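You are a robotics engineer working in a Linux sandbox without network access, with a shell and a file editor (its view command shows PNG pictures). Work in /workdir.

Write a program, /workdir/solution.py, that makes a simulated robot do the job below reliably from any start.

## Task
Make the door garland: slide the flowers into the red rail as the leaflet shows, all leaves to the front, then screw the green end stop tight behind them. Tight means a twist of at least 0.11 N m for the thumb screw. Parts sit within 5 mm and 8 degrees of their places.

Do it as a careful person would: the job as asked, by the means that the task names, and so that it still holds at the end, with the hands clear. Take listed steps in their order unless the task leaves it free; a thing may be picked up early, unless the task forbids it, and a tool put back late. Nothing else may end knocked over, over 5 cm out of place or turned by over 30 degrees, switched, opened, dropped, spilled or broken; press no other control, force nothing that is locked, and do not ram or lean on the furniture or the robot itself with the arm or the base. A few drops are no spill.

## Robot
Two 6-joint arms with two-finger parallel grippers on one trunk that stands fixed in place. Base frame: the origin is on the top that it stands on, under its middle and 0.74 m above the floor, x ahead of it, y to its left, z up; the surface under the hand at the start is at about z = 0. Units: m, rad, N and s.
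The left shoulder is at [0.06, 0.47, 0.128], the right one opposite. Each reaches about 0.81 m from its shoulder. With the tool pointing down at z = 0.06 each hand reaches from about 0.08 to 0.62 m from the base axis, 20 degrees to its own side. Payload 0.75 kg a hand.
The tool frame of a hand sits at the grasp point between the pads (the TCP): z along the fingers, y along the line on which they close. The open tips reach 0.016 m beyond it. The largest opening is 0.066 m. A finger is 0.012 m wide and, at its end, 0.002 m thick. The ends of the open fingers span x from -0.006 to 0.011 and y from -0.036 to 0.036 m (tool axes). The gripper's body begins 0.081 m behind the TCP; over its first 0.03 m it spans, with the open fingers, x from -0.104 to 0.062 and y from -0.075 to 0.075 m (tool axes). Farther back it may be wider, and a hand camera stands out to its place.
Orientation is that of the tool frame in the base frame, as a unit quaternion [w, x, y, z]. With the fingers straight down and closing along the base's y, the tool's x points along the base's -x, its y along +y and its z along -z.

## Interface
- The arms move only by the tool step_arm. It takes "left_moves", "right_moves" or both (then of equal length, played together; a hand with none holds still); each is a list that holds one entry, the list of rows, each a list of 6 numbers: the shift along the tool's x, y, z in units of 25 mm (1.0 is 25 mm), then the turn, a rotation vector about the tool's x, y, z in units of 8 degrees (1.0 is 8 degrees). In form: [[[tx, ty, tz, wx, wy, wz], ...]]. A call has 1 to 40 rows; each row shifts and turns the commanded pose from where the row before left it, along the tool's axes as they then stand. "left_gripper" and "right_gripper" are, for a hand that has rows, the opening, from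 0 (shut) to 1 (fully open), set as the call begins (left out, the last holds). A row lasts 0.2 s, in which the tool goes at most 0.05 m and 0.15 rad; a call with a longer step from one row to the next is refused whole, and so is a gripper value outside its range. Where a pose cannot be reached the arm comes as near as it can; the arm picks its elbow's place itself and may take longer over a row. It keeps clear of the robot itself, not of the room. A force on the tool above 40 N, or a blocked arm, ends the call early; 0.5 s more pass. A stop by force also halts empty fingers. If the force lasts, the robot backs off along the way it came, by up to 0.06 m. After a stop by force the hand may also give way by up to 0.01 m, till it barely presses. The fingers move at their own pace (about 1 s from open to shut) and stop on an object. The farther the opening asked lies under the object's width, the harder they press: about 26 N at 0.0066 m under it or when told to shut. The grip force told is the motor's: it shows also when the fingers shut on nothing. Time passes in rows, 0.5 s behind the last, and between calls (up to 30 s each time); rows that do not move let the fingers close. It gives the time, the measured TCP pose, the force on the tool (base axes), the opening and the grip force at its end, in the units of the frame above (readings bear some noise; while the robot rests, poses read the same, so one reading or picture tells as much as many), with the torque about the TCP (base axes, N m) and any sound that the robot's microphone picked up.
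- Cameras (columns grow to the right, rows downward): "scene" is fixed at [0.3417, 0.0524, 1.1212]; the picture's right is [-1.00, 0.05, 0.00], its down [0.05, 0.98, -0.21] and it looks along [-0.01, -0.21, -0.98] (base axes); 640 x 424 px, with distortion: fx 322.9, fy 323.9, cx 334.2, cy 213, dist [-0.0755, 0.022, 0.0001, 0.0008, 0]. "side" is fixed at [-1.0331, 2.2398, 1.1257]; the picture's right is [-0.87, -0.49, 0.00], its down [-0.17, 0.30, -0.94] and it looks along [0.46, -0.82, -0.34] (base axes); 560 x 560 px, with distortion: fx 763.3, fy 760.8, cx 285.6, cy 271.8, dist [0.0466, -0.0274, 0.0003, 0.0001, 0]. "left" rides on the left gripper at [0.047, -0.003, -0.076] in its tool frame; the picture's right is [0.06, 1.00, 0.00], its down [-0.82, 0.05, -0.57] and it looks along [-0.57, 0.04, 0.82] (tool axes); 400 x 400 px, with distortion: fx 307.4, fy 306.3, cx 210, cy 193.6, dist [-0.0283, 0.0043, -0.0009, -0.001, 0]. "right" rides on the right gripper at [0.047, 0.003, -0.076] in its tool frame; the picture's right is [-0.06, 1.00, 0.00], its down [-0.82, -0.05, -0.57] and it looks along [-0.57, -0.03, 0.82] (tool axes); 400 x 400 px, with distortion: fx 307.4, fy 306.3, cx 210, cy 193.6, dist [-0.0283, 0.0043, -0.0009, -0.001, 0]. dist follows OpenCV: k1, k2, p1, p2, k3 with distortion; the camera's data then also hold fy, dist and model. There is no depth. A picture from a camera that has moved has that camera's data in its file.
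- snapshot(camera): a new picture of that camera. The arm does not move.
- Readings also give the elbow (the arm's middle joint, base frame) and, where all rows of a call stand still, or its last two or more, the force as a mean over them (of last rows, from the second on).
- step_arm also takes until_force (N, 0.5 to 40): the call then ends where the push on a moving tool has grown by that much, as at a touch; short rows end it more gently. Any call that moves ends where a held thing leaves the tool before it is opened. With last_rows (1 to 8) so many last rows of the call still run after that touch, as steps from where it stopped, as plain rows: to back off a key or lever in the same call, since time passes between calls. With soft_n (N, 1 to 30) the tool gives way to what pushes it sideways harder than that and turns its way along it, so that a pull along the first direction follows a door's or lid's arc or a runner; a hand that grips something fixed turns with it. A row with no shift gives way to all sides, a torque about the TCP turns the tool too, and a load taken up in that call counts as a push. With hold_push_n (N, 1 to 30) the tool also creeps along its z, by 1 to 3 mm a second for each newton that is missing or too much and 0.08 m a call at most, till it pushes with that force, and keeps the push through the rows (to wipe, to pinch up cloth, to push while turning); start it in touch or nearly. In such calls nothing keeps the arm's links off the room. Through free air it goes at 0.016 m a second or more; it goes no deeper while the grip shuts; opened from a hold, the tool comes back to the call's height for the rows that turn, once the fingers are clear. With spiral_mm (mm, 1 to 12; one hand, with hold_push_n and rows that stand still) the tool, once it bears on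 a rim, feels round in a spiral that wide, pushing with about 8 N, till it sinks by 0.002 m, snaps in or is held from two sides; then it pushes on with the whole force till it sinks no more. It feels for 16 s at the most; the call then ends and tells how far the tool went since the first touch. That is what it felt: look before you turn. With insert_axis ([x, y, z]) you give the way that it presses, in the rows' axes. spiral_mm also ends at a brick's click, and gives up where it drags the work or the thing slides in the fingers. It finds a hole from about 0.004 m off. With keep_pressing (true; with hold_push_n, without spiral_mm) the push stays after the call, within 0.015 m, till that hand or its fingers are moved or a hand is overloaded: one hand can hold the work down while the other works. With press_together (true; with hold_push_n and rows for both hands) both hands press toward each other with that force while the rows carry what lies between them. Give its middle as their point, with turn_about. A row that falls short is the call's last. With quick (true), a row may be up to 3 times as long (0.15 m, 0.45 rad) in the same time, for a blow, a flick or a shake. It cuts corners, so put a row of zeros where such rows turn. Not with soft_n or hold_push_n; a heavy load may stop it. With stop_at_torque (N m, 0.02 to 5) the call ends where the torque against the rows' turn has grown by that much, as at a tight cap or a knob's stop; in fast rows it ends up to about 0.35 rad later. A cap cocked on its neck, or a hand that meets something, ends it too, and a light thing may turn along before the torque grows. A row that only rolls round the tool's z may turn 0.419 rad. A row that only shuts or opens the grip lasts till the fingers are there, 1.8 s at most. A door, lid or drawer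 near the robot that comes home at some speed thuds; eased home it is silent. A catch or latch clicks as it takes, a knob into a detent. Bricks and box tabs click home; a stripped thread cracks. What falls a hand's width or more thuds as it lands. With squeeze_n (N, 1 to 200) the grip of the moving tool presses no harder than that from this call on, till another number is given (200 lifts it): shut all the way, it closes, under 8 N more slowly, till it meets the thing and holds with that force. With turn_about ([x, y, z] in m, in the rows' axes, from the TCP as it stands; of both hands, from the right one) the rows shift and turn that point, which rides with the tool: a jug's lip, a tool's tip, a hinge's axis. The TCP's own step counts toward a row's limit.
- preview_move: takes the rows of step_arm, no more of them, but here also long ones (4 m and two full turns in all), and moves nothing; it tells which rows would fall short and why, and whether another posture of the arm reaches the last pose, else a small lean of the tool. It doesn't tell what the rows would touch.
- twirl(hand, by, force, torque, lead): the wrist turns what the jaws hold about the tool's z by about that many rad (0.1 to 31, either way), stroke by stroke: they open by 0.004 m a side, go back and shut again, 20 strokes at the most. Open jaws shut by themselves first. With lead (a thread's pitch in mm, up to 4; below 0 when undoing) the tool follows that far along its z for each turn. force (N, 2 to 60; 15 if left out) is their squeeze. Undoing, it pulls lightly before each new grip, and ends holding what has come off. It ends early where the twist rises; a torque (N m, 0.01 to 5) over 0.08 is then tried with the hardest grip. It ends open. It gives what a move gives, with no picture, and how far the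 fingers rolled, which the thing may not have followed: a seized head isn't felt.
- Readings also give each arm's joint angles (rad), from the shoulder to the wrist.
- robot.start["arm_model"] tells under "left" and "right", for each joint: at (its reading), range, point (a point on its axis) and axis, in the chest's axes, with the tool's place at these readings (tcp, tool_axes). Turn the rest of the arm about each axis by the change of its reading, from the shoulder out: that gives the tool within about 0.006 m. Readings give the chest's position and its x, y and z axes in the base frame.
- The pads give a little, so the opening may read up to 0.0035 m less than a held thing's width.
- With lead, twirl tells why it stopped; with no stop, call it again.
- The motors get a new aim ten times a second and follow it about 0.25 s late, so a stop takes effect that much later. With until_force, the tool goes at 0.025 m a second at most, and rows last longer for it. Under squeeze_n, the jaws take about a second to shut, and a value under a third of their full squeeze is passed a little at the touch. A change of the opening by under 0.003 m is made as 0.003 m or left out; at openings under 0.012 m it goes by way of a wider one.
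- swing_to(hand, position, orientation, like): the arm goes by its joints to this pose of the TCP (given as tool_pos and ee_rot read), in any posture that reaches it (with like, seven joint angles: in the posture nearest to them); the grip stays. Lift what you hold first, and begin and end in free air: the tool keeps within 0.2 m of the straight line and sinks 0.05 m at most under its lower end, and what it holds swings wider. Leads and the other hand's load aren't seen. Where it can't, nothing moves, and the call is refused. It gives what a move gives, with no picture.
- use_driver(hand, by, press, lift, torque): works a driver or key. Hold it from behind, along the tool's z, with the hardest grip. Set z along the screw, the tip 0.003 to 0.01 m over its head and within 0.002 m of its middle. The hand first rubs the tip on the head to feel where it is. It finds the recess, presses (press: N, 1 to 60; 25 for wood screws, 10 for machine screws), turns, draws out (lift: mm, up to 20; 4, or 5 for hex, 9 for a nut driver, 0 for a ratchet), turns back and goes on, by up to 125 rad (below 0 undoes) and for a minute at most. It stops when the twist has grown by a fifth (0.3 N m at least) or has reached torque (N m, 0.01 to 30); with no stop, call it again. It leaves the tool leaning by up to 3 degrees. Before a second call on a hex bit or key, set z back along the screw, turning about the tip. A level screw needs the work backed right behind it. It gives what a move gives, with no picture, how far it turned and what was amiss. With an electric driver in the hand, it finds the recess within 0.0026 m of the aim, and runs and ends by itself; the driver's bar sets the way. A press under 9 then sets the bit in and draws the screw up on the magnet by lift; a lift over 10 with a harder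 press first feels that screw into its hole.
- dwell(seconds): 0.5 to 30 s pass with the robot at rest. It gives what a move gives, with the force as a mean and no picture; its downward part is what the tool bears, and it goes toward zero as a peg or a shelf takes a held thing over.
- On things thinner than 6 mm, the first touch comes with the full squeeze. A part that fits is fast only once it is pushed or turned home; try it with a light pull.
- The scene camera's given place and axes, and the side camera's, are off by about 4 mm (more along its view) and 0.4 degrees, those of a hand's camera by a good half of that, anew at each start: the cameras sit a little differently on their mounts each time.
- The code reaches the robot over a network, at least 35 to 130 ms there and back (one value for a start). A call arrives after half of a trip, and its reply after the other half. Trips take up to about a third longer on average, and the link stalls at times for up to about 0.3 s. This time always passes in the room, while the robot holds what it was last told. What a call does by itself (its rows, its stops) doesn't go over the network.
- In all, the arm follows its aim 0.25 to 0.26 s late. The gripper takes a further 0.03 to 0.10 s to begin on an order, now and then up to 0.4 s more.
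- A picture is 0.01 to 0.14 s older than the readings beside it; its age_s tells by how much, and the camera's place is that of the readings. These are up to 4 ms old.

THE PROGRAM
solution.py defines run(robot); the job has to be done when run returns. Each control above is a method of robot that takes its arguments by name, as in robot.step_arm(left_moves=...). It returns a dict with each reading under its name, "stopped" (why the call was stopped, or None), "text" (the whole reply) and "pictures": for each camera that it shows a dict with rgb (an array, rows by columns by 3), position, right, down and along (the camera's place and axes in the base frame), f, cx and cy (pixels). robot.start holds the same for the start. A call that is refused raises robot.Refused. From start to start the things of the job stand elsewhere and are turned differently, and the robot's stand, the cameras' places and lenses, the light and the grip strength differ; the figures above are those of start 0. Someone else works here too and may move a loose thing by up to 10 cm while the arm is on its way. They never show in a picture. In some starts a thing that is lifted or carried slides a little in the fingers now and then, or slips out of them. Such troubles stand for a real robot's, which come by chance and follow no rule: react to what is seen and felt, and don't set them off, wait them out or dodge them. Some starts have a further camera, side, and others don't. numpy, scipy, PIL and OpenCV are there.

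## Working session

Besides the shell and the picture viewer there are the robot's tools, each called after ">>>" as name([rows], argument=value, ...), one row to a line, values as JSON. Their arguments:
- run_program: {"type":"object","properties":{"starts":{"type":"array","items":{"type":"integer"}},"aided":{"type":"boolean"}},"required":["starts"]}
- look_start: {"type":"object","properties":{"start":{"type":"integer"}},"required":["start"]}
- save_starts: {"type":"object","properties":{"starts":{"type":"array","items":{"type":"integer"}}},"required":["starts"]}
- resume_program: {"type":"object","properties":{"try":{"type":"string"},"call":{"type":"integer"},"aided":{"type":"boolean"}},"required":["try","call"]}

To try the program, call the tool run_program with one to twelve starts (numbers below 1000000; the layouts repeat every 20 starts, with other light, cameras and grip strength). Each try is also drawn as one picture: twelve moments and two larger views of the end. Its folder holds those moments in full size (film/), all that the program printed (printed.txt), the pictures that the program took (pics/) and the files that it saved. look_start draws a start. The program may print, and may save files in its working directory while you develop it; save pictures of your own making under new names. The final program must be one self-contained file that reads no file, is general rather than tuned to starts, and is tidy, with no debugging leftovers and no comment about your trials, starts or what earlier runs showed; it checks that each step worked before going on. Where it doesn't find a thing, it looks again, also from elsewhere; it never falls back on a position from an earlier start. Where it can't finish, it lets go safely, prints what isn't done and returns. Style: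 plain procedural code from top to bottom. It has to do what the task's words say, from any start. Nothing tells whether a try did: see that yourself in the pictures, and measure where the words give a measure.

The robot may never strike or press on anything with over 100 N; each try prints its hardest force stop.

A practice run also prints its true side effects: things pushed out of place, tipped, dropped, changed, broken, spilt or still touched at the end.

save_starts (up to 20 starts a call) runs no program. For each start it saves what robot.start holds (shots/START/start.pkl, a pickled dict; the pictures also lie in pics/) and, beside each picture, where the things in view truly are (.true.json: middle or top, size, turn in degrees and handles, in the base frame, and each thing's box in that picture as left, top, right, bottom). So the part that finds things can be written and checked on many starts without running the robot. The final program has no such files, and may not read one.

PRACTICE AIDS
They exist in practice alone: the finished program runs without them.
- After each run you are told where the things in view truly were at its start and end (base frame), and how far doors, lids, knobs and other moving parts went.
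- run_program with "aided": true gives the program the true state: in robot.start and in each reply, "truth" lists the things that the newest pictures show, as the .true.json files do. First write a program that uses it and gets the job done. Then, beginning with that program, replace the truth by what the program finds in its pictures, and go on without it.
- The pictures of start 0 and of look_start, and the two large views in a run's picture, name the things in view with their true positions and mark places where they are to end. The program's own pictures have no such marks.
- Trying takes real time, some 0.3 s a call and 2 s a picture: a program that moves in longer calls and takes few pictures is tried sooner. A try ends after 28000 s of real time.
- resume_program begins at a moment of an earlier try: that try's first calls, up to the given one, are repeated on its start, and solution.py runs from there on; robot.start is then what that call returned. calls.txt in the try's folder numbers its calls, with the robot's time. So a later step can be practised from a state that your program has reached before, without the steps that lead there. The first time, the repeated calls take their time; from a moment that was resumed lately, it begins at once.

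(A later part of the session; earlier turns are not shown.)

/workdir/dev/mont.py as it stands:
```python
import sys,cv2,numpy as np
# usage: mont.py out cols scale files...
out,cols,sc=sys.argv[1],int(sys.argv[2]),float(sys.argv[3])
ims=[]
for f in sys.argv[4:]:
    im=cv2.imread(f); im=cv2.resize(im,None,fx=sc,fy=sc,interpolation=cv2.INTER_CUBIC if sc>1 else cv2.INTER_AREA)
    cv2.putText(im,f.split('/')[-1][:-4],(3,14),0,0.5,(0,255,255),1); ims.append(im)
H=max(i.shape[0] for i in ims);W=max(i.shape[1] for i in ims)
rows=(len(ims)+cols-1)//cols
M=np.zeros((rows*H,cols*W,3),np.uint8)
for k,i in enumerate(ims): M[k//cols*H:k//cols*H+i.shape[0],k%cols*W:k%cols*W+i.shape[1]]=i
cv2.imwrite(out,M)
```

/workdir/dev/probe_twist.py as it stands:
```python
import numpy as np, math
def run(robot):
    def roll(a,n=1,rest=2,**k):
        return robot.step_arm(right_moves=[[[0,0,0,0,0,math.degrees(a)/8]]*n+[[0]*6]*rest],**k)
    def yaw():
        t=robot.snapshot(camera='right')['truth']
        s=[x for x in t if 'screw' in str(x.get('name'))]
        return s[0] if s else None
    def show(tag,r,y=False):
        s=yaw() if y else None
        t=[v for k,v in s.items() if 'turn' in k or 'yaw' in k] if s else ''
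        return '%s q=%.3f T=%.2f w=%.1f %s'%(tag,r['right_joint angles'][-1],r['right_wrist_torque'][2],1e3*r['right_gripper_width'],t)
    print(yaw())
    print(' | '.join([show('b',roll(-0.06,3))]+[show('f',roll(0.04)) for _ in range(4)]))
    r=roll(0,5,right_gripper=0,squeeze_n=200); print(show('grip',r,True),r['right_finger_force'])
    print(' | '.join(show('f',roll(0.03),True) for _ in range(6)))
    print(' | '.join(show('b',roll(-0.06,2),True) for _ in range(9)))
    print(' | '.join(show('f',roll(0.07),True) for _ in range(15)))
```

>>> run_program(starts=[106,107,108,109,110,111,112,113,114,115,116,117])

```text
start 106: the program ran to its end; ended at 1368 s after 739 calls; force stops 0; side effects: none; picture: runs/037_start106/film.png
truly, at the start (base frame, m): marigold slider middle [0.35, -0.395, 0.017], turned -114.0 degrees; jasmine slider middle [0.426, 0.297, 0.028], turned 86.0 degrees; marigold slider middle [0.42, 0.096, 0.029], turned 116.0 degrees; jasmine slider middle [0.416, -0.304, 0.028], turned 28.0 degrees; rose slider middle [0.434, 0.191, 0.029], turned -56.0 degrees; jasmine slider middle [0.342, -0.247, 0.028], turned 170.0 degrees; marigold slider middle [0.208, -0.166, 0.019], turned 19.0 degrees; jasmine slider middle [0.547, 0.261, 0.016], turned -23.0 degrees; marigold slider middle [0.428, -0.212, 0.029], turned 1.0 degrees; end stop middle [0.248, -0.317, 0.02], turned 157.0 degrees; thumb screw middle [0.339, -0.33, 0.025], turned -9.0 degrees; garland rail middle [0.324, 0.012, 0.019], turned -90.0 degrees; door garland board middle [0.353, -0.028, 0.017], turned -90.0 degrees; door garland leaflet middle [0.619, -0.046, 0.133], turned -91.0 degrees
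truly, at the end (base frame, m): marigold slider middle [0.285, 0.183, 0.035], turned -90.0 degrees; jasmine slider middle [0.318, -0.005, 0.034], turned 90.0 degrees; marigold slider middle [0.285, -0.043, 0.035], turned -90.0 degrees; jasmine slider middle [0.318, 0.07, 0.034], turned 90.0 degrees; rose slider middle [0.285, 0.032, 0.035], turned -90.0 degrees; jasmine slider middle [0.318, 0.145, 0.034], turned -90.0 degrees; marigold slider middle [0.285, 0.108, 0.035], turned -90.0 degrees; jasmine slider middle [0.318, -0.08, 0.034], turned 90.0 degrees; marigold slider middle [0.285, -0.119, 0.035], turned -89.0 degrees; end stop middle [0.317, -0.161, 0.025], turned 90.0 degrees; thumb screw middle [0.318, -0.162, 0.039], turned 69.0 degrees; silk kerchief middle [0.362, 0.459, 0.026], its own corners [[0.254, 0.44, 0.064], [0.275, 0.555, 0.0], [0.502, 0.421, 0.001], [0.413, 0.335, 0.036]], 27% lying open; garland rail middle [0.324, 0.013, 0.019], turned -90.0 degrees; door garland board middle [0.353, -0.028, 0.017], turned -90.0 degrees
Looking again, since a thing is no longer where it was
The garland is made and its screw is tight.

start 107: the program ran to its end; ended at 1270 s after 723 calls; force stops 0; side effects: none; picture: runs/037_start107/film.png
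truly, at the start (base frame, m): marigold slider middle [0.398, -0.125, 0.029], turned -166.0 degrees; jasmine slider middle [0.455, 0.252, 0.028], turned -90.0 degrees; marigold slider middle [0.422, 0.042, 0.029], turned -90.0 degrees; jasmine slider middle [0.421, -0.349, 0.028], turned -80.0 degrees; rose slider middle [0.539, 0.254, 0.017], turned 63.0 degrees; jasmine slider middle [0.406, 0.263, 0.028], turned 69.0 degrees; marigold slider middle [0.256, -0.359, 0.029], turned 87.0 degrees; jasmine slider middle [0.455, 0.112, 0.028], turned -90.0 degrees; marigold slider middle [0.209, -0.126, 0.023], turned 168.0 degrees; end stop middle [0.263, -0.298, 0.02], turned -82.0 degrees; thumb screw middle [0.333, -0.308, 0.04], turned 90.0 degrees; garland rail middle [0.324, 0.012, 0.019], turned -90.0 degrees; door garland board middle [0.353, -0.028, 0.017], turned -90.0 degrees; door garland leaflet middle [0.606, -0.029, 0.133], turned -88.0 degrees
truly, at the end (base frame, m): marigold slider middle [0.285, 0.182, 0.035], turned -90.0 degrees; jasmine slider middle [0.318, -0.081, 0.034], turned -90.0 degrees; marigold slider middle [0.285, -0.043, 0.035], turned -90.0 degrees; jasmine slider middle [0.318, 0.145, 0.034], turned 90.0 degrees; rose slider middle [0.285, 0.032, 0.035], turned -90.0 degrees; jasmine slider middle [0.318, -0.006, 0.034], turned -90.0 degrees; marigold slider middle [0.285, 0.107, 0.035], turned -90.0 degrees; jasmine slider middle [0.318, 0.069, 0.034], turned -90.0 degrees; marigold slider middle [0.285, -0.118, 0.035], turned -91.0 degrees; end stop middle [0.317, -0.162, 0.025], turned 90.0 degrees; thumb screw middle [0.317, -0.162, 0.039], turned 71.0 degrees; silk kerchief middle [0.363, 0.459, 0.026], its own corners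 [[0.255, 0.44, 0.064], [0.275, 0.555, 0.0], [0.503, 0.421, 0.001], [0.413, 0.335, 0.036]], 27% lying open; garland rail middle [0.324, 0.012, 0.019], turned -90.0 degrees
The garland is made and its screw is tight.

start 108: the program ran to its end; ended at 1329 s after 760 calls; force stops 0; side effects: none; picture: runs/037_start108/film.png
truly, at the start (base frame, m): marigold slider middle [0.185, -0.198, 0.017], turned 178.0 degrees; jasmine slider middle [0.432, 0.265, 0.028], turned -32.0 degrees; marigold slider middle [0.422, 0.042, 0.029], turned -90.0 degrees; jasmine slider middle [0.255, -0.203, 0.028], turned -1.0 degrees; rose slider middle [0.422, 0.182, 0.029], turned -90.0 degrees; jasmine slider middle [0.235, -0.103, 0.028], turned -178.0 degrees; marigold slider middle [0.391, -0.307, 0.029], turned 165.0 degrees; jasmine slider middle [0.545, 0.273, 0.016], turned 151.0 degrees; marigold slider middle [0.445, -0.155, 0.029], turned 168.0 degrees; end stop middle [0.263, -0.298, 0.02], turned -82.0 degrees; thumb screw middle [0.333, -0.308, 0.04], turned 90.0 degrees; garland rail middle [0.324, 0.012, 0.019], turned -90.0 degrees; door garland board middle [0.353, -0.028, 0.017], turned -90.0 degrees; door garland leaflet middle [0.623, 0.0, 0.133], turned -90.0 degrees
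truly, at the end (base frame, m): marigold slider middle [0.285, 0.183, 0.035], turned -90.0 degrees; jasmine slider middle [0.318, -0.005, 0.034], turned -90.0 degrees; marigold slider middle [0.285, -0.042, 0.035], turned -90.0 degrees; jasmine slider middle [0.318, 0.071, 0.034], turned -90.0 degrees; rose slider middle [0.284, 0.033, 0.035], turned -90.0 degrees; jasmine slider middle [0.318, 0.146, 0.034], turned -90.0 degrees; marigold slider middle [0.285, 0.108, 0.035], turned -90.0 degrees; jasmine slider middle [0.317, -0.08, 0.034], turned -90.0 degrees; marigold slider middle [0.285, -0.117, 0.035], turned -90.0 degrees; end stop middle [0.317, -0.16, 0.025], turned 90.0 degrees; thumb screw middle [0.318, -0.161, 0.039], turned 73.0 degrees; silk kerchief middle [0.362, 0.459, 0.026], its own corners [[0.254, 0.44, 0.064], [0.275, 0.555, 0.0], [0.502, 0.421, 0.001], [0.413, 0.335, 0.036]], 27% lying open; garland rail middle [0.324, 0.013, 0.019], turned -90.0 degrees; door garland board middle [0.353, -0.027, 0.017], turned -90.0 degrees
The garland is made and its screw is tight.

start 109: the program ran to its end; ended at 1236 s after 733 calls; force stops 0; side effects: none; picture: runs/037_start109/film.png
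truly, at the start (base frame, m): marigold slider middle [0.432, -0.167, 0.029], turned 86.0 degrees; jasmine slider middle [0.421, 0.124, 0.028], turned 127.0 degrees; marigold slider middle [0.253, 0.034, 0.029], turned 169.0 degrees; jasmine slider middle [0.262, -0.135, 0.028], turned -23.0 degrees; rose slider middle [0.51, 0.247, 0.018], turned -71.0 degrees; jasmine slider middle [0.395, 0.036, 0.028], turned 150.0 degrees; marigold slider middle [0.37, -0.354, 0.019], turned -167.0 degrees; jasmine slider middle [0.362, 0.269, 0.028], turned -55.0 degrees; marigold slider middle [0.395, -0.055, 0.029], turned 174.0 degrees; end stop middle [0.243, -0.287, 0.02], turned -51.0 degrees; thumb screw middle [0.333, -0.27, 0.025], turned 8.0 degrees; garland rail middle [0.324, 0.012, 0.019], turned -90.0 degrees; door garland board middle [0.353, -0.028, 0.017], turned -90.0 degrees; door garland leaflet middle [0.608, -0.031, 0.133], turned -90.0 degrees
truly, at the end (base frame, m): marigold slider middle [0.286, 0.184, 0.035], turned -90.0 degrees; jasmine slider middle [0.319, -0.004, 0.034], turned -90.0 degrees; marigold slider middle [0.287, -0.042, 0.035], turned -90.0 degrees; jasmine slider middle [0.319, 0.146, 0.034], turned -90.0 degrees; rose slider middle [0.286, 0.034, 0.035], turned -90.0 degrees; jasmine slider middle [0.318, 0.071, 0.034], turned 90.0 degrees; marigold slider middle [0.286, 0.109, 0.035], turned -90.0 degrees; jasmine slider middle [0.319, -0.079, 0.034], turned 90.0 degrees; marigold slider middle [0.287, -0.117, 0.035], turned -90.0 degrees; end stop middle [0.319, -0.16, 0.025], turned -90.0 degrees; thumb screw middle [0.319, -0.16, 0.039], turned 122.0 degrees; silk kerchief middle [0.362, 0.459, 0.026], its own corners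 [[0.254, 0.44, 0.064], [0.275, 0.555, 0.0], [0.502, 0.421, 0.001], [0.413, 0.335, 0.036]], 27% lying open; red tape gun middle [0.361, 0.663, 0.029], turned 2.0 degrees; garland rail middle [0.325, 0.014, 0.019], turned -90.0 degrees; door garland board middle [0.353, -0.027, 0.017], turned -90.0 degrees
The garland is made and its screw is tight.

start 110: the program ran to its end; ended at 1177 s after 636 calls; force stops 0; side effects: none; picture: runs/037_start110/film.png
truly, at the start (base frame, m): marigold slider middle [0.199, -0.205, 0.017], turned -8.0 degrees; jasmine slider middle [0.462, 0.259, 0.028], turned -99.0 degrees; marigold slider middle [0.422, 0.042, 0.029], turned -90.0 degrees; jasmine slider middle [0.461, -0.38, 0.016], turned -149.0 degrees; rose slider middle [0.435, 0.163, 0.029], turned -167.0 degrees; jasmine slider middle [0.431, -0.13, 0.028], turned -120.0 degrees; marigold slider middle [0.326, -0.431, 0.017], turned 28.0 degrees; jasmine slider middle [0.523, 0.259, 0.016], turned 97.0 degrees; marigold slider middle [0.245, -0.06, 0.029], turned -35.0 degrees; end stop middle [0.285, -0.286, 0.02], turned -55.0 degrees; thumb screw middle [0.333, -0.308, 0.04], turned 90.0 degrees; garland rail middle [0.324, 0.012, 0.019], turned -90.0 degrees; door garland board middle [0.353, -0.028, 0.017], turned -90.0 degrees; door garland leaflet middle [0.629, 0.001, 0.133], turned -91.0 degrees
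truly, at the end (base frame, m): marigold slider middle [0.285, -0.119, 0.035], turned -90.0 degrees; jasmine slider middle [0.318, -0.006, 0.034], turned 90.0 degrees; marigold slider middle [0.285, -0.044, 0.035], turned -90.0 degrees; jasmine slider middle [0.318, 0.145, 0.034], turned -90.0 degrees; rose slider middle [0.285, 0.032, 0.035], turned -90.0 degrees; jasmine slider middle [0.318, 0.069, 0.034], turned -90.0 degrees; marigold slider middle [0.286, 0.107, 0.035], turned -90.0 degrees; jasmine slider middle [0.318, -0.081, 0.034], turned 90.0 degrees; marigold slider middle [0.286, 0.182, 0.035], turned -90.0 degrees; end stop middle [0.317, -0.162, 0.025], turned -91.0 degrees; thumb screw middle [0.317, -0.162, 0.039], turned 73.0 degrees; silk kerchief middle [0.363, 0.459, 0.026], its own corners [[0.255, 0.44, 0.064], [0.275, 0.555, 0.0], [0.503, 0.421, 0.001], [0.413, 0.335, 0.036]], 27% lying open; red tape gun middle [0.362, 0.663, 0.029], turned 2.0 degrees; garland rail middle [0.324, 0.012, 0.019], turned -90.0 degrees; door garland board middle [0.353, -0.028, 0.017], turned -90.0 degrees
The garland is made and its screw is tight.

start 111: the program ran to its end; ended at 1368 s after 784 calls; force stops 0; side effects: none; picture: runs/037_start111/film.png
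truly, at the start (base frame, m): marigold slider middle [0.53, -0.383, 0.017], turned -16.0 degrees; jasmine slider middle [0.424, 0.254, 0.028], turned -16.0 degrees; marigold slider middle [0.535, 0.258, 0.017], turned 118.0 degrees; jasmine slider middle [0.226, -0.127, 0.028], turned 38.0 degrees; rose slider middle [0.422, 0.182, 0.029], turned -90.0 degrees; jasmine slider middle [0.407, 0.034, 0.028], turned -15.0 degrees; marigold slider middle [0.181, -0.287, 0.017], turned -18.0 degrees; jasmine slider middle [0.378, 0.124, 0.028], turned -76.0 degrees; marigold slider middle [0.422, -0.098, 0.029], turned -90.0 degrees; end stop middle [0.245, -0.282, 0.02], turned 85.0 degrees; thumb screw middle [0.351, -0.29, 0.025], turned -78.0 degrees; garland rail middle [0.324, 0.012, 0.019], turned -90.0 degrees; door garland board middle [0.353, -0.028, 0.017], turned -90.0 degrees; door garland leaflet middle [0.62, -0.05, 0.133], turned -90.0 degrees; silk kerchief middle [0.362, 0.459, 0.026], its own corners [[0.254, 0.44, 0.064], [0.275, 0.555, 0.0], [0.502, 0.421, 0.001], [0.413, 0.335, 0.036]], 27% lying open
truly, at the end (base frame, m): marigold slider middle [0.284, -0.118, 0.035], turned -90.0 degrees; jasmine slider middle [0.317, -0.08, 0.034], turned 90.0 degrees; marigold slider middle [0.285, -0.043, 0.035], turned -90.0 degrees; jasmine slider middle [0.317, 0.145, 0.034], turned -90.0 degrees; rose slider middle [0.285, 0.033, 0.035], turned -90.0 degrees; jasmine slider middle [0.318, 0.07, 0.034], turned 90.0 degrees; marigold slider middle [0.284, 0.108, 0.035], turned -90.0 degrees; jasmine slider middle [0.318, -0.005, 0.034], turned 90.0 degrees; marigold slider middle [0.285, 0.183, 0.035], turned -90.0 degrees; end stop middle [0.317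, -0.162, 0.025], turned -89.0 degrees; thumb screw middle [0.317, -0.161, 0.039], turned 102.0 degrees; silk kerchief middle [0.362, 0.459, 0.026], its own corners [[0.254, 0.44, 0.064], [0.275, 0.555, 0.0], [0.502, 0.421, 0.001], [0.413, 0.335, 0.036]], 27% lying open; red tape gun middle [0.361, 0.663, 0.029], turned 2.0 degrees; garland rail middle [0.324, 0.013, 0.019], turned -90.0 degrees; door garland board middle [0.353, -0.027, 0.017], turned -90.0 degrees
The garland is made and its screw is tight.

start 112: the program ran to its end; ended at 1664 s after 903 calls; force stops 0; side effects: none; picture: runs/037_start112/film.png
truly, at the start (base frame, m): marigold slider middle [0.231, -0.057, 0.029], turned -72.0 degrees; jasmine slider middle [0.367, 0.264, 0.028], turned 143.0 degrees; marigold slider middle [0.422, 0.042, 0.029], turned -90.0 degrees; jasmine slider middle [0.176, -0.292, 0.016], turned 178.0 degrees; rose slider middle [0.418, 0.163, 0.029], turned 75.0 degrees; jasmine slider middle [0.442, -0.013, 0.028], turned 123.0 degrees; marigold slider middle [0.475, -0.419, 0.017], turned 35.0 degrees; jasmine slider middle [0.547, 0.273, 0.016], turned 8.0 degrees; marigold slider middle [0.431, -0.114, 0.029], turned 87.0 degrees; end stop middle [0.263, -0.298, 0.02], turned -82.0 degrees; thumb screw middle [0.322, -0.328, 0.025], turned -19.0 degrees; red tape gun middle [0.362, 0.663, 0.029], turned 2.0 degrees; silk kerchief middle [0.363, 0.459, 0.026], its own corners [[0.255, 0.44, 0.064], [0.275, 0.555, 0.0], [0.503, 0.421, 0.001], [0.413, 0.335, 0.036]], 27% lying open; brown carton right wall middle [0.343, 0.864, 0.004], turned to 2.0 degrees (shut 90.0, open 0.0); brown carton right top flap middle [0.42, 0.864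, 0.004], turned to -0.0 degrees (shut 90.0, open 0.0); brown carton back wall middle [0.343, 0.894, 0.011], turned to 178.0 degrees (shut 90.0, open 0.0)
truly, at the end (base frame, m): marigold slider middle [0.286, 0.183, 0.035], turned -90.0 degrees; jasmine slider middle [0.318, -0.005, 0.034], turned 90.0 degrees; marigold slider middle [0.286, -0.042, 0.035], turned -90.0 degrees; jasmine slider middle [0.318, 0.146, 0.034], turned -90.0 degrees; rose slider middle [0.285, 0.033, 0.035], turned -90.0 degrees; jasmine slider middle [0.318, 0.07, 0.034], turned -90.0 degrees; marigold slider middle [0.285, 0.108, 0.035], turned -90.0 degrees; jasmine slider middle [0.318, -0.08, 0.034], turned 90.0 degrees; marigold slider middle [0.285, -0.118, 0.035], turned -90.0 degrees; end stop middle [0.318, -0.16, 0.025], turned 90.0 degrees; thumb screw middle [0.318, -0.161, 0.039], turned 98.0 degrees; silk kerchief middle [0.363, 0.459, 0.026], its own corners [[0.255, 0.44, 0.064], [0.275, 0.555, 0.0], [0.503, 0.421, 0.001], [0.413, 0.335, 0.036]], 27% lying open; red tape gun middle [0.362, 0.663, 0.029], turned 2.0 degrees; garland rail middle [0.324, 0.014, 0.019], turned -90.0 degrees; door garland board middle [0.353, -0.026, 0.017], turned -90.0 degrees
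truly, parts that move: brown carton right wall turns from 90 (shut) to 0 (open) degrees: 2 at the start, 2 to 2 on the way, 2 at the end; brown carton right top flap turns from 90 (shut) to 0 (open) degrees: -0 at the start, -0 to -0 on the way, -0 at the end; brown carton back wall turns from 90 (shut) to 0 (open) degrees: 178 at the start, 178 to 178 on the way, 178 at the end
Looking again, since the left arm was stopped: stopped in row 11 (left hand): the held thing left the tool; the commanded pose is now the measured one
Looking again, since a thing is no longer where it was
Looking again, since the fingers missed the jasmine
Looking again, since the jasmine is not to be seen in the fingers
The garland is made and its screw is tight.

start 113: the program ran to its end; ended at 1182 s after 680 calls; force stops 0; side effects: none; picture: runs/037_start113/film.png
truly, at the start (base frame, m): marigold slider middle [0.422, -0.168, 0.029], turned -90.0 degrees; jasmine slider middle [0.391, 0.27, 0.028], turned -164.0 degrees; marigold slider middle [0.415, -0.086, 0.029], turned 104.0 degrees; jasmine slider middle [0.376, -0.255, 0.028], turned -146.0 degrees; rose slider middle [0.422, 0.182, 0.029], turned -90.0 degrees; jasmine slider middle [0.243, -0.205, 0.028], turned 131.0 degrees; marigold slider middle [0.434, -0.392, 0.017], turned -88.0 degrees; jasmine slider middle [0.458, 0.035, 0.028], turned 73.0 degrees; marigold slider middle [0.541, -0.311, 0.017], turned 16.0 degrees; end stop middle [0.252, -0.306, 0.02], turned -115.0 degrees; thumb screw middle [0.333, -0.308, 0.04], turned 90.0 degrees; garland rail middle [0.324, 0.012, 0.019], turned -90.0 degrees; door garland board middle [0.353, -0.028, 0.017], turned -90.0 degrees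; door garland leaflet middle [0.613, -0.029, 0.133], turned -92.0 degrees
truly, at the end (base frame, m): marigold slider middle [0.285, 0.183, 0.035], turned -90.0 degrees; jasmine slider middle [0.318, -0.08, 0.034], turned -90.0 degrees; marigold slider middle [0.285, -0.042, 0.035], turned -90.0 degrees; jasmine slider middle [0.318, 0.07, 0.034], turned -90.0 degrees; rose slider middle [0.285, 0.033, 0.035], turned -90.0 degrees; jasmine slider middle [0.318, 0.146, 0.034], turned 90.0 degrees; marigold slider middle [0.285, 0.108, 0.035], turned -90.0 degrees; jasmine slider middle [0.318, -0.005, 0.034], turned -90.0 degrees; marigold slider middle [0.285, -0.117, 0.035], turned -91.0 degrees; end stop middle [0.317, -0.16, 0.025], turned 90.0 degrees; thumb screw middle [0.317, -0.161, 0.039], turned 72.0 degrees; silk kerchief middle [0.363, 0.459, 0.026], its own corners [[0.255, 0.44, 0.064], [0.275, 0.555, 0.0], [0.503, 0.421, 0.001], [0.413, 0.335, 0.036]], 27% lying open; red tape gun middle [0.362, 0.663, 0.029], turned 2.0 degrees; garland rail middle [0.324, 0.013, 0.019], turned -90.0 degrees; door garland board middle [0.353, -0.027, 0.017], turned -90.0 degrees
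Looking again, since a thing is no longer where it was
The garland is made and its screw is tight.

start 114: the program ran to its end; ended at 1294 s after 750 calls; force stops 0; side effects: none; picture: runs/037_start114/film.png
truly, at the start (base frame, m): marigold slider middle [0.205, -0.113, 0.029], turned -124.0 degrees; jasmine slider middle [0.451, 0.298, 0.028], turned -13.0 degrees; marigold slider middle [0.389, -0.122, 0.029], turned 173.0 degrees; jasmine slider middle [0.204, -0.212, 0.016], turned 115.0 degrees; rose slider middle [0.433, 0.191, 0.029], turned 101.0 degrees; jasmine slider middle [0.467, -0.167, 0.028], turned -172.0 degrees; marigold slider middle [0.304, -0.431, 0.017], turned -14.0 degrees; jasmine slider middle [0.436, 0.071, 0.028], turned 38.0 degrees; marigold slider middle [0.465, -0.399, 0.017], turned 37.0 degrees; end stop middle [0.263, -0.298, 0.02], turned -82.0 degrees; thumb screw middle [0.333, -0.308, 0.04], turned 90.0 degrees; silk kerchief middle [0.362, 0.459, 0.026], its own corners [[0.254, 0.44, 0.064], [0.275, 0.555, 0.0], [0.502, 0.421, 0.001], [0.413, 0.335, 0.036]], 27% lying open; red tape gun middle [0.361, 0.663, 0.029], turned 2.0 degrees; door garland board middle [0.353, -0.028, 0.017], turned -90.0 degrees; door garland leaflet middle [0.609, -0.056, 0.133], turned -92.0 degrees
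truly, at the end (base frame, m): marigold slider middle [0.287, 0.183, 0.035], turned -90.0 degrees; jasmine slider middle [0.318, -0.08, 0.034], turned -90.0 degrees; marigold slider middle [0.286, -0.042, 0.035], turned -90.0 degrees; jasmine slider middle [0.319, 0.146, 0.034], turned 90.0 degrees; rose slider middle [0.286, 0.033, 0.035], turned -90.0 degrees; jasmine slider middle [0.319, 0.07, 0.034], turned -90.0 degrees; marigold slider middle [0.286, 0.108, 0.035], turned -90.0 degrees; jasmine slider middle [0.319, -0.005, 0.034], turned -90.0 degrees; marigold slider middle [0.285, -0.117, 0.035], turned -91.0 degrees; end stop middle [0.318, -0.16, 0.025], turned -91.0 degrees; thumb screw middle [0.318, -0.161, 0.039], turned 72.0 degrees; silk kerchief middle [0.362, 0.459, 0.026], its own corners [[0.254, 0.44, 0.064], [0.275, 0.555, 0.0], [0.502, 0.421, 0.001], [0.413, 0.335, 0.036]], 27% lying open; red tape gun middle [0.361, 0.663, 0.029], turned 2.0 degrees; garland rail middle [0.325, 0.013, 0.019], turned -90.0 degrees; door garland board middle [0.353, -0.027, 0.017], turned -90.0 degrees
Looking again, since a thing is no longer where it was
The garland is made and its screw is tight.

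start 115: the program ran to its end; ended at 1320 s after 764 calls; force stops 0; side effects: none; picture: runs/037_start115/film.png
truly, at the start (base frame, m): marigold slider middle [0.235, -0.039, 0.029], turned -53.0 degrees; jasmine slider middle [0.528, 0.291, 0.016], turned 64.0 degrees; marigold slider middle [0.404, -0.042, 0.029], turned -177.0 degrees; jasmine slider middle [0.489, -0.382, 0.016], turned -128.0 degrees; rose slider middle [0.375, 0.267, 0.029], turned -88.0 degrees; jasmine slider middle [0.468, 0.213, 0.028], turned 85.0 degrees; marigold slider middle [0.422, -0.183, 0.029], turned 20.0 degrees; jasmine slider middle [0.423, 0.079, 0.028], turned -68.0 degrees; marigold slider middle [0.401, -0.389, 0.017], turned 81.0 degrees; end stop middle [0.263, -0.298, 0.02], turned -82.0 degrees; thumb screw middle [0.333, -0.308, 0.04], turned 90.0 degrees; garland rail middle [0.324, 0.012, 0.019], turned -90.0 degrees; door garland board middle [0.353, -0.028, 0.017], turned -90.0 degrees; door garland leaflet middle [0.626, -0.042, 0.133], turned -90.0 degrees
truly, at the end (base frame, m): marigold slider middle [0.285, 0.183, 0.035], turned -90.0 degrees; jasmine slider middle [0.317, -0.08, 0.034], turned -90.0 degrees; marigold slider middle [0.285, -0.043, 0.035], turned -90.0 degrees; jasmine slider middle [0.318, 0.146, 0.034], turned -90.0 degrees; rose slider middle [0.285, 0.033, 0.035], turned -90.0 degrees; jasmine slider middle [0.318, -0.005, 0.034], turned -90.0 degrees; marigold slider middle [0.285, 0.108, 0.035], turned -90.0 degrees; jasmine slider middle [0.318, 0.07, 0.034], turned 90.0 degrees; marigold slider middle [0.285, -0.118, 0.035], turned -90.0 degrees; end stop middle [0.318, -0.161, 0.025],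 turned -90.0 degrees; thumb screw middle [0.318, -0.161, 0.039], turned 71.0 degrees; silk kerchief middle [0.363, 0.459, 0.026], its own corners [[0.255, 0.44, 0.064], [0.275, 0.555, 0.0], [0.503, 0.421, 0.001], [0.413, 0.335, 0.036]], 27% lying open; red tape gun middle [0.362, 0.663, 0.029], turned 2.0 degrees; garland rail middle [0.324, 0.013, 0.019], turned -90.0 degrees; door garland board middle [0.353, -0.027, 0.017], turned -90.0 degrees
Looking again, since a thing is no longer where it was
The garland is made and its screw is tight.

start 116: the program ran to its end; ended at 1180 s after 649 calls; force stops 0; side effects: none; picture: runs/037_start116/film.png
truly, at the start (base frame, m): marigold slider middle [0.552, -0.337, 0.017], turned 32.0 degrees; jasmine slider middle [0.505, 0.283, 0.016], turned 115.0 degrees; marigold slider middle [0.191, -0.122, 0.02], turned -89.0 degrees; jasmine slider middle [0.439, -0.342, 0.028], turned -111.0 degrees; rose slider middle [0.435, 0.001, 0.029], turned 58.0 degrees; jasmine slider middle [0.26, -0.185, 0.028], turned -120.0 degrees; marigold slider middle [0.19, -0.345, 0.017], turned 39.0 degrees; jasmine slider middle [0.469, -0.221, 0.028], turned -7.0 degrees; marigold slider middle [0.422, -0.098, 0.029], turned -90.0 degrees; end stop middle [0.263, -0.298, 0.02], turned -82.0 degrees; thumb screw middle [0.333, -0.308, 0.04], turned 90.0 degrees; silk kerchief middle [0.362, 0.459, 0.026], its own corners [[0.254, 0.44, 0.064], [0.275, 0.555, 0.0], [0.502, 0.421, 0.001], [0.413, 0.335, 0.036]], 27% lying open; red tape gun middle [0.361, 0.663, 0.029], turned 2.0 degrees; brown carton right wall middle [0.343, 0.864, 0.004], turned to 2.0 degrees (shut 90.0, open 0.0); door garland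 board middle [0.353, -0.028, 0.017], turned -90.0 degrees
truly, at the end (base frame, m): marigold slider middle [0.286, -0.119, 0.035], turned -90.0 degrees; jasmine slider middle [0.319, -0.081, 0.034], turned 91.0 degrees; marigold slider middle [0.286, -0.043, 0.035], turned -90.0 degrees; jasmine slider middle [0.318, 0.07, 0.034], turned 90.0 degrees; rose slider middle [0.286, 0.032, 0.035], turned -90.0 degrees; jasmine slider middle [0.319, 0.145, 0.034], turned -90.0 degrees; marigold slider middle [0.286, 0.107, 0.035], turned -90.0 degrees; jasmine slider middle [0.319, -0.005, 0.034], turned -90.0 degrees; marigold slider middle [0.286, 0.183, 0.035], turned -90.0 degrees; end stop middle [0.318, -0.162, 0.025], turned 90.0 degrees; thumb screw middle [0.318, -0.161, 0.039], turned 78.0 degrees; silk kerchief middle [0.362, 0.459, 0.026], its own corners [[0.254, 0.44, 0.064], [0.275, 0.555, 0.0], [0.502, 0.421, 0.001], [0.413, 0.335, 0.036]], 27% lying open; red tape gun middle [0.361, 0.663, 0.029], turned 2.0 degrees; garland rail middle [0.325, 0.013, 0.019], turned -90.0 degrees; door garland board middle [0.354, -0.027, 0.017], turned -90.0 degrees
truly, parts that move: brown carton right wall turns from 90 (shut) to 0 (open) degrees: 2 at the start, 2 to 2 on the way, 2 at the end
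The garland is made and its screw is tight.

start 117: the program ran to its end; ended at 1170 s after 658 calls; force stops 0; side effects: none; picture: runs/037_start117/film.png
truly, at the start (base frame, m): marigold slider middle [0.177, -0.138, 0.029], turned -11.0 degrees; jasmine slider middle [0.416, 0.211, 0.028], turned -109.0 degrees; marigold slider middle [0.385, 0.047, 0.029], turned 99.0 degrees; jasmine slider middle [0.278, -0.389, 0.016], turned 105.0 degrees; rose slider middle [0.342, 0.184, 0.029], turned 9.0 degrees; jasmine slider middle [0.325, -0.253, 0.028], turned 77.0 degrees; marigold slider middle [0.463, -0.323, 0.018], turned -78.0 degrees; jasmine slider middle [0.405, -0.179, 0.028], turned -149.0 degrees; marigold slider middle [0.384, -0.099, 0.029], turned 111.0 degrees; end stop middle [0.202, -0.31, 0.02], turned 148.0 degrees; thumb screw middle [0.283, -0.308, 0.04], turned 90.0 degrees; garland rail middle [0.274, 0.012, 0.019], turned -90.0 degrees; door garland board middle [0.303, -0.028, 0.017], turned -90.0 degrees; door garland leaflet middle [0.562, -0.025, 0.133], turned -86.0 degrees
truly, at the end (base frame, m): marigold slider middle [0.235, 0.183, 0.035], turned -90.0 degrees; jasmine slider middle [0.269, -0.08, 0.034], turned -90.0 degrees; marigold slider middle [0.236, -0.042, 0.035], turned -90.0 degrees; jasmine slider middle [0.268, 0.146, 0.034], turned 90.0 degrees; rose slider middle [0.236, 0.033, 0.035], turned -90.0 degrees; jasmine slider middle [0.268, 0.07, 0.034], turned 90.0 degrees; marigold slider middle [0.236, 0.108, 0.035], turned -90.0 degrees; jasmine slider middle [0.269, -0.005, 0.034], turned -90.0 degrees; marigold slider middle [0.236, -0.117, 0.035], turned -90.0 degrees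; end stop middle [0.268, -0.161, 0.025], turned -90.0 degrees; thumb screw middle [0.269, -0.161, 0.039], turned 68.0 degrees; silk kerchief middle [0.312, 0.459, 0.026], its own corners [[0.204, 0.44, 0.064], [0.225, 0.555, 0.0], [0.452, 0.421, 0.001], [0.363, 0.335, 0.036]], 27% lying open; red tape gun middle [0.311, 0.663, 0.029], turned 2.0 degrees; garland rail middle [0.275, 0.013, 0.019], turned -90.0 degrees; door garland board middle [0.304, -0.026, 0.017], turned -90.0 degrees
The garland is made and its screw is tight.
```

```bash
cd /workdir; cmp solution.py bak/037/solution_final.py && cmp solution.py runs/037_start109/solution.py && echo same; tail -32 runs/037_start109/calls.txt | awk '{printf "%s:%.1f%s ", $1,$2-p,($4=="snapshot"?"P":""); p=$2}'; echo; python dev/mont.py v/end037.png 4 0.7 $(for s in 106 107 108 109 110 111 112 113 114 115 116 117; do ls runs/037_start$s/film/11_*; done)
```

```text
same
702:1172.9 703:8.6 704:1.5 705:1.0 706:0.9 707:1.0 708:0.9 709:1.8 710:11.1 711:1.4 712:1.0 713:0.9 714:1.8 715:3.2 716:1.4 717:0.9 718:1.0 719:1.0 720:0.9 721:1.8 722:1.3 723:1.4 724:0.9 725:1.0 726:1.7 727:2.7 728:1.4 729:1.7 730:3.4 731:0.0P 732:1.7 733:3.8 
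```

View /workdir/v/end037.png

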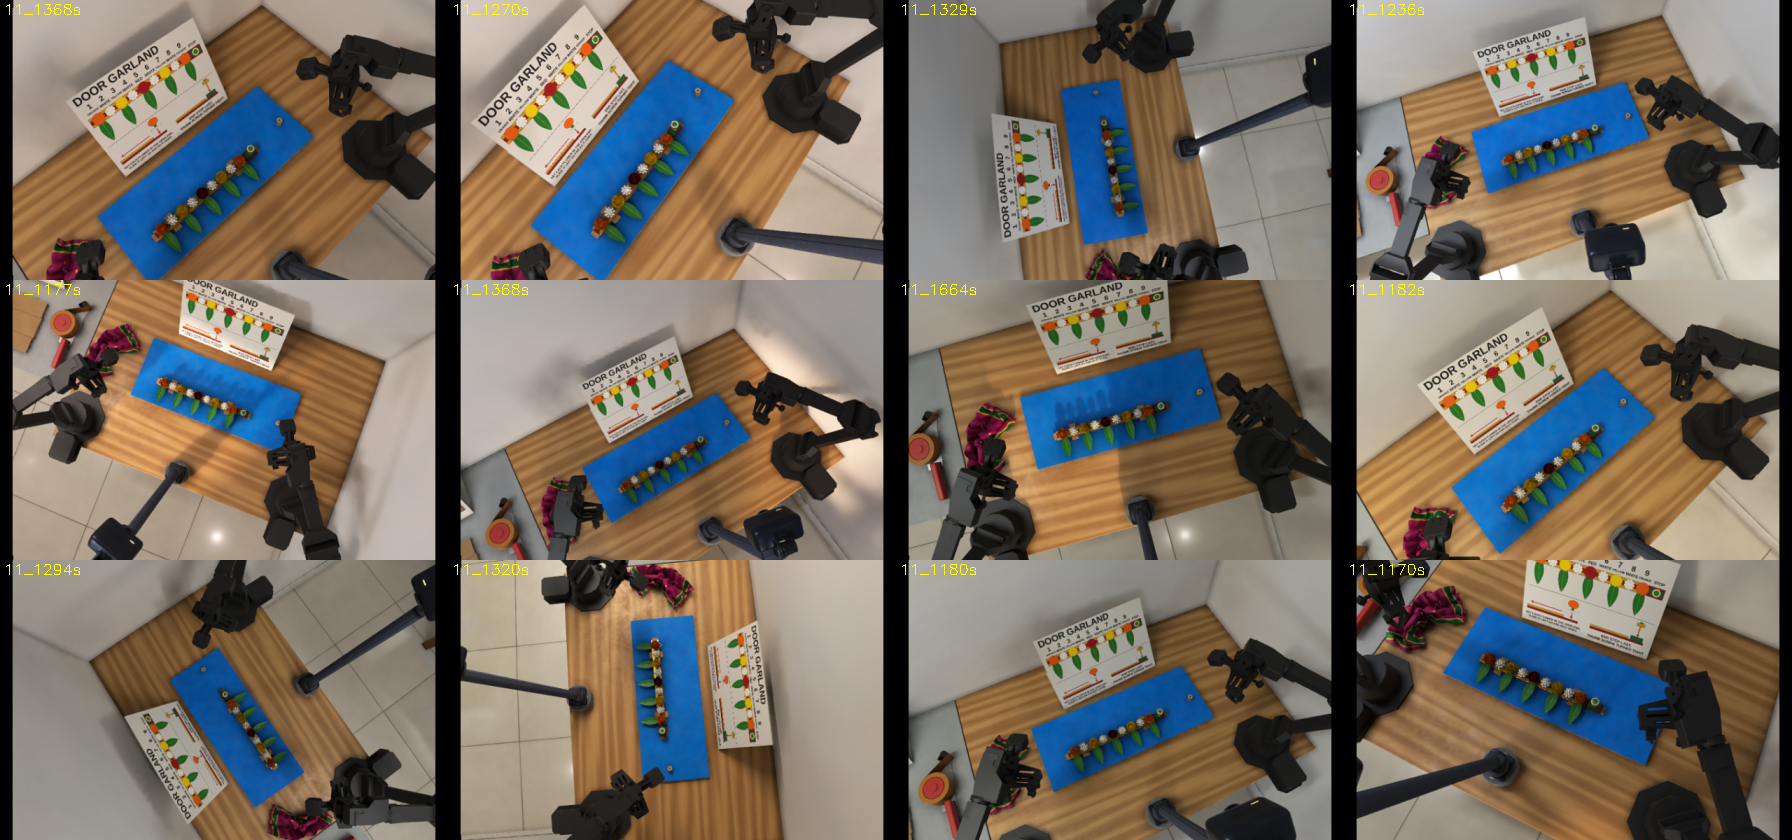

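```bash
cd /workdir && cp dev/probe_twist.py solution.py
```

```text
(no output)
```

>>> resume_program(try="037_start109", call=728, aided=true)

```text
start 109: the program ran to its end; ended at 1272 s after 68 calls; force stops 0; side effects: toran screw is still touched; picture: runs/038_start109/film.png
truly, at the start (base frame, m): marigold slider middle [0.432, -0.167, 0.029], turned 86.0 degrees; jasmine slider middle [0.421, 0.124, 0.028], turned 127.0 degrees; marigold slider middle [0.253, 0.034, 0.029], turned 169.0 degrees; jasmine slider middle [0.262, -0.135, 0.028], turned -23.0 degrees; rose slider middle [0.51, 0.247, 0.018], turned -71.0 degrees; jasmine slider middle [0.395, 0.036, 0.028], turned 150.0 degrees; marigold slider middle [0.37, -0.354, 0.019], turned -167.0 degrees; jasmine slider middle [0.362, 0.269, 0.028], turned -55.0 degrees; marigold slider middle [0.395, -0.055, 0.029], turned 174.0 degrees; end stop middle [0.243, -0.287, 0.02], turned -51.0 degrees; thumb screw middle [0.333, -0.27, 0.025], turned 8.0 degrees; garland rail middle [0.324, 0.012, 0.019], turned -90.0 degrees; door garland board middle [0.353, -0.028, 0.017], turned -90.0 degrees; door garland leaflet middle [0.608, -0.031, 0.133], turned -90.0 degrees
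truly, at the end (base frame, m): marigold slider middle [0.286, 0.184, 0.035], turned -90.0 degrees; jasmine slider middle [0.319, -0.004, 0.034], turned -90.0 degrees; marigold slider middle [0.286, -0.042, 0.035], turned -90.0 degrees; jasmine slider middle [0.319, 0.146, 0.034], turned -90.0 degrees; rose slider middle [0.286, 0.034, 0.035], turned -90.0 degrees; jasmine slider middle [0.318, 0.071, 0.034], turned 90.0 degrees; marigold slider middle [0.286, 0.109, 0.035], turned -90.0 degrees; jasmine slider middle [0.318, -0.079, 0.034], turned 90.0 degrees; marigold slider middle [0.286, -0.117, 0.035], turned -90.0 degrees; end stop middle [0.318, -0.16, 0.026], turned -90.0 degrees; thumb screw middle [0.318, -0.16, 0.039], turned 108.0 degrees; door garland board middle [0.353, -0.027, 0.017], turned -90.0 degrees; garland rail middle [0.325, 0.014, 0.019], turned -90.0 degrees; silk kerchief middle [0.362, 0.459, 0.026], its own corners [[0.254, 0.44, 0.064], [0.275, 0.555, 0.0], [0.502, 0.421, 0.001], [0.413, 0.335, 0.036]], 27% lying open; door garland leaflet middle [0.608, -0.031, 0.133], turned -90.0 degrees; red tape gun middle [0.361, 0.663, 0.029], turned 2.0 degrees
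{'name': 'thumb screw', 'centre': [0.319, -0.16, 0.039], 'size': [0.025, 0.025, 0.049], 'yaw': 122.0, 'tilt': 0, 'foot_top_z': [0.014, 0.064]}
b q=0.086 T=-0.09 w=35.8  | f q=0.120 T=0.04 w=35.8  | f q=0.159 T=0.03 w=35.8  | f q=0.206 T=-0.02 w=35.8  | f q=0.241 T=-0.04 w=35.8 
grip q=0.243 T=0.01 w=23.8 [122.0] 33.1
f q=0.257 T=0.29 w=23.8 [121.0] | f q=0.281 T=0.26 w=23.8 [120.0] | f q=0.314 T=0.28 w=23.8 [118.0] | f q=0.344 T=0.29 w=23.8 [116.0] | f q=0.377 T=0.27 w=23.8 [114.0] | f q=0.405 T=0.29 w=23.8 [113.0]
b q=0.314 T=-0.15 w=23.6 [113.0] | b q=0.201 T=-0.26 w=23.2 [115.0] | b q=0.077 T=-0.23 w=23.2 [122.0] | b q=-0.040 T=-0.16 w=23.2 [129.0] | b q=-0.162 T=-0.14 w=23.2 [136.0] | b q=-0.284 T=-0.09 w=23.2 [143.0] | b q=-0.407 T=-0.11 w=23.2 [150.0] | b q=-0.524 T=-0.14 w=23.2 [156.0] | b q=-0.651 T=0.04 w=23.2 [164.0]
f q=-0.597 T=0.09 w=23.2 [161.0] | f q=-0.525 T=0.09 w=23.2 [157.0] | f q=-0.454 T=0.13 w=23.2 [153.0] | f q=-0.382 T=0.12 w=23.2 [149.0] | f q=-0.318 T=0.13 w=23.2 [145.0] | f q=-0.237 T=0.05 w=23.2 [140.0] | f q=-0.178 T=0.11 w=23.2 [137.0] | f q=-0.099 T=0.10 w=23.2 [133.0] | f q=-0.040 T=0.22 w=23.2 [129.0] | f q=0.028 T=0.23 w=23.2 [125.0] | f q=0.094 T=0.23 w=23.2 [121.0] | f q=0.159 T=0.27 w=23.2 [118.0] | f q=0.234 T=0.32 w=23.2 [114.0] | f q=0.298 T=0.38 w=23.4 [111.0] | f q=0.365 T=0.40 w=23.4 [108.0]
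```

```bash
cd /workdir && cp bak/037/solution_final.py solution.py && cmp solution.py runs/037_start117/solution.py && echo "identical to tested version" && python -c "exec(open('solution.py').read()); print(run)" && grep -nE "open\(|pickle|truth|LOG|imwrite|np\.load" solution.py; grep -n "print(" solution.py; head -25 solution.py
```

```text
identical to tested version
<function run at 0x7ff8f7b09ee0>
1671:    print("Looking again, since", trouble)
2047:        print("Not done: the board with the rail was not found.")
2055:    print("Not done: " + ", ".join(left) if left else "The garland is made and its screw is tight.")
"""Makes the door garland: nine flowers into the rail, then the end stop and its screw."""
import contextlib
import functools
import math

import cv2
import numpy as np
from scipy.spatial import ConvexHull
from scipy.spatial.transform import Rotation

# ---------------------------------------------------------------- frames

X, Y, Z = np.eye(3)
MM = 0.001
DEG = math.pi / 180


def turn(vector):
    """Rotation matrix of a rotation vector."""
    return cv2.Rodrigues(np.asarray(vector, float))[0]


def turn_of(matrix):
    """Rotation vector of a rotation matrix."""
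    return Rotation.from_matrix(matrix).as_rotvec()
```

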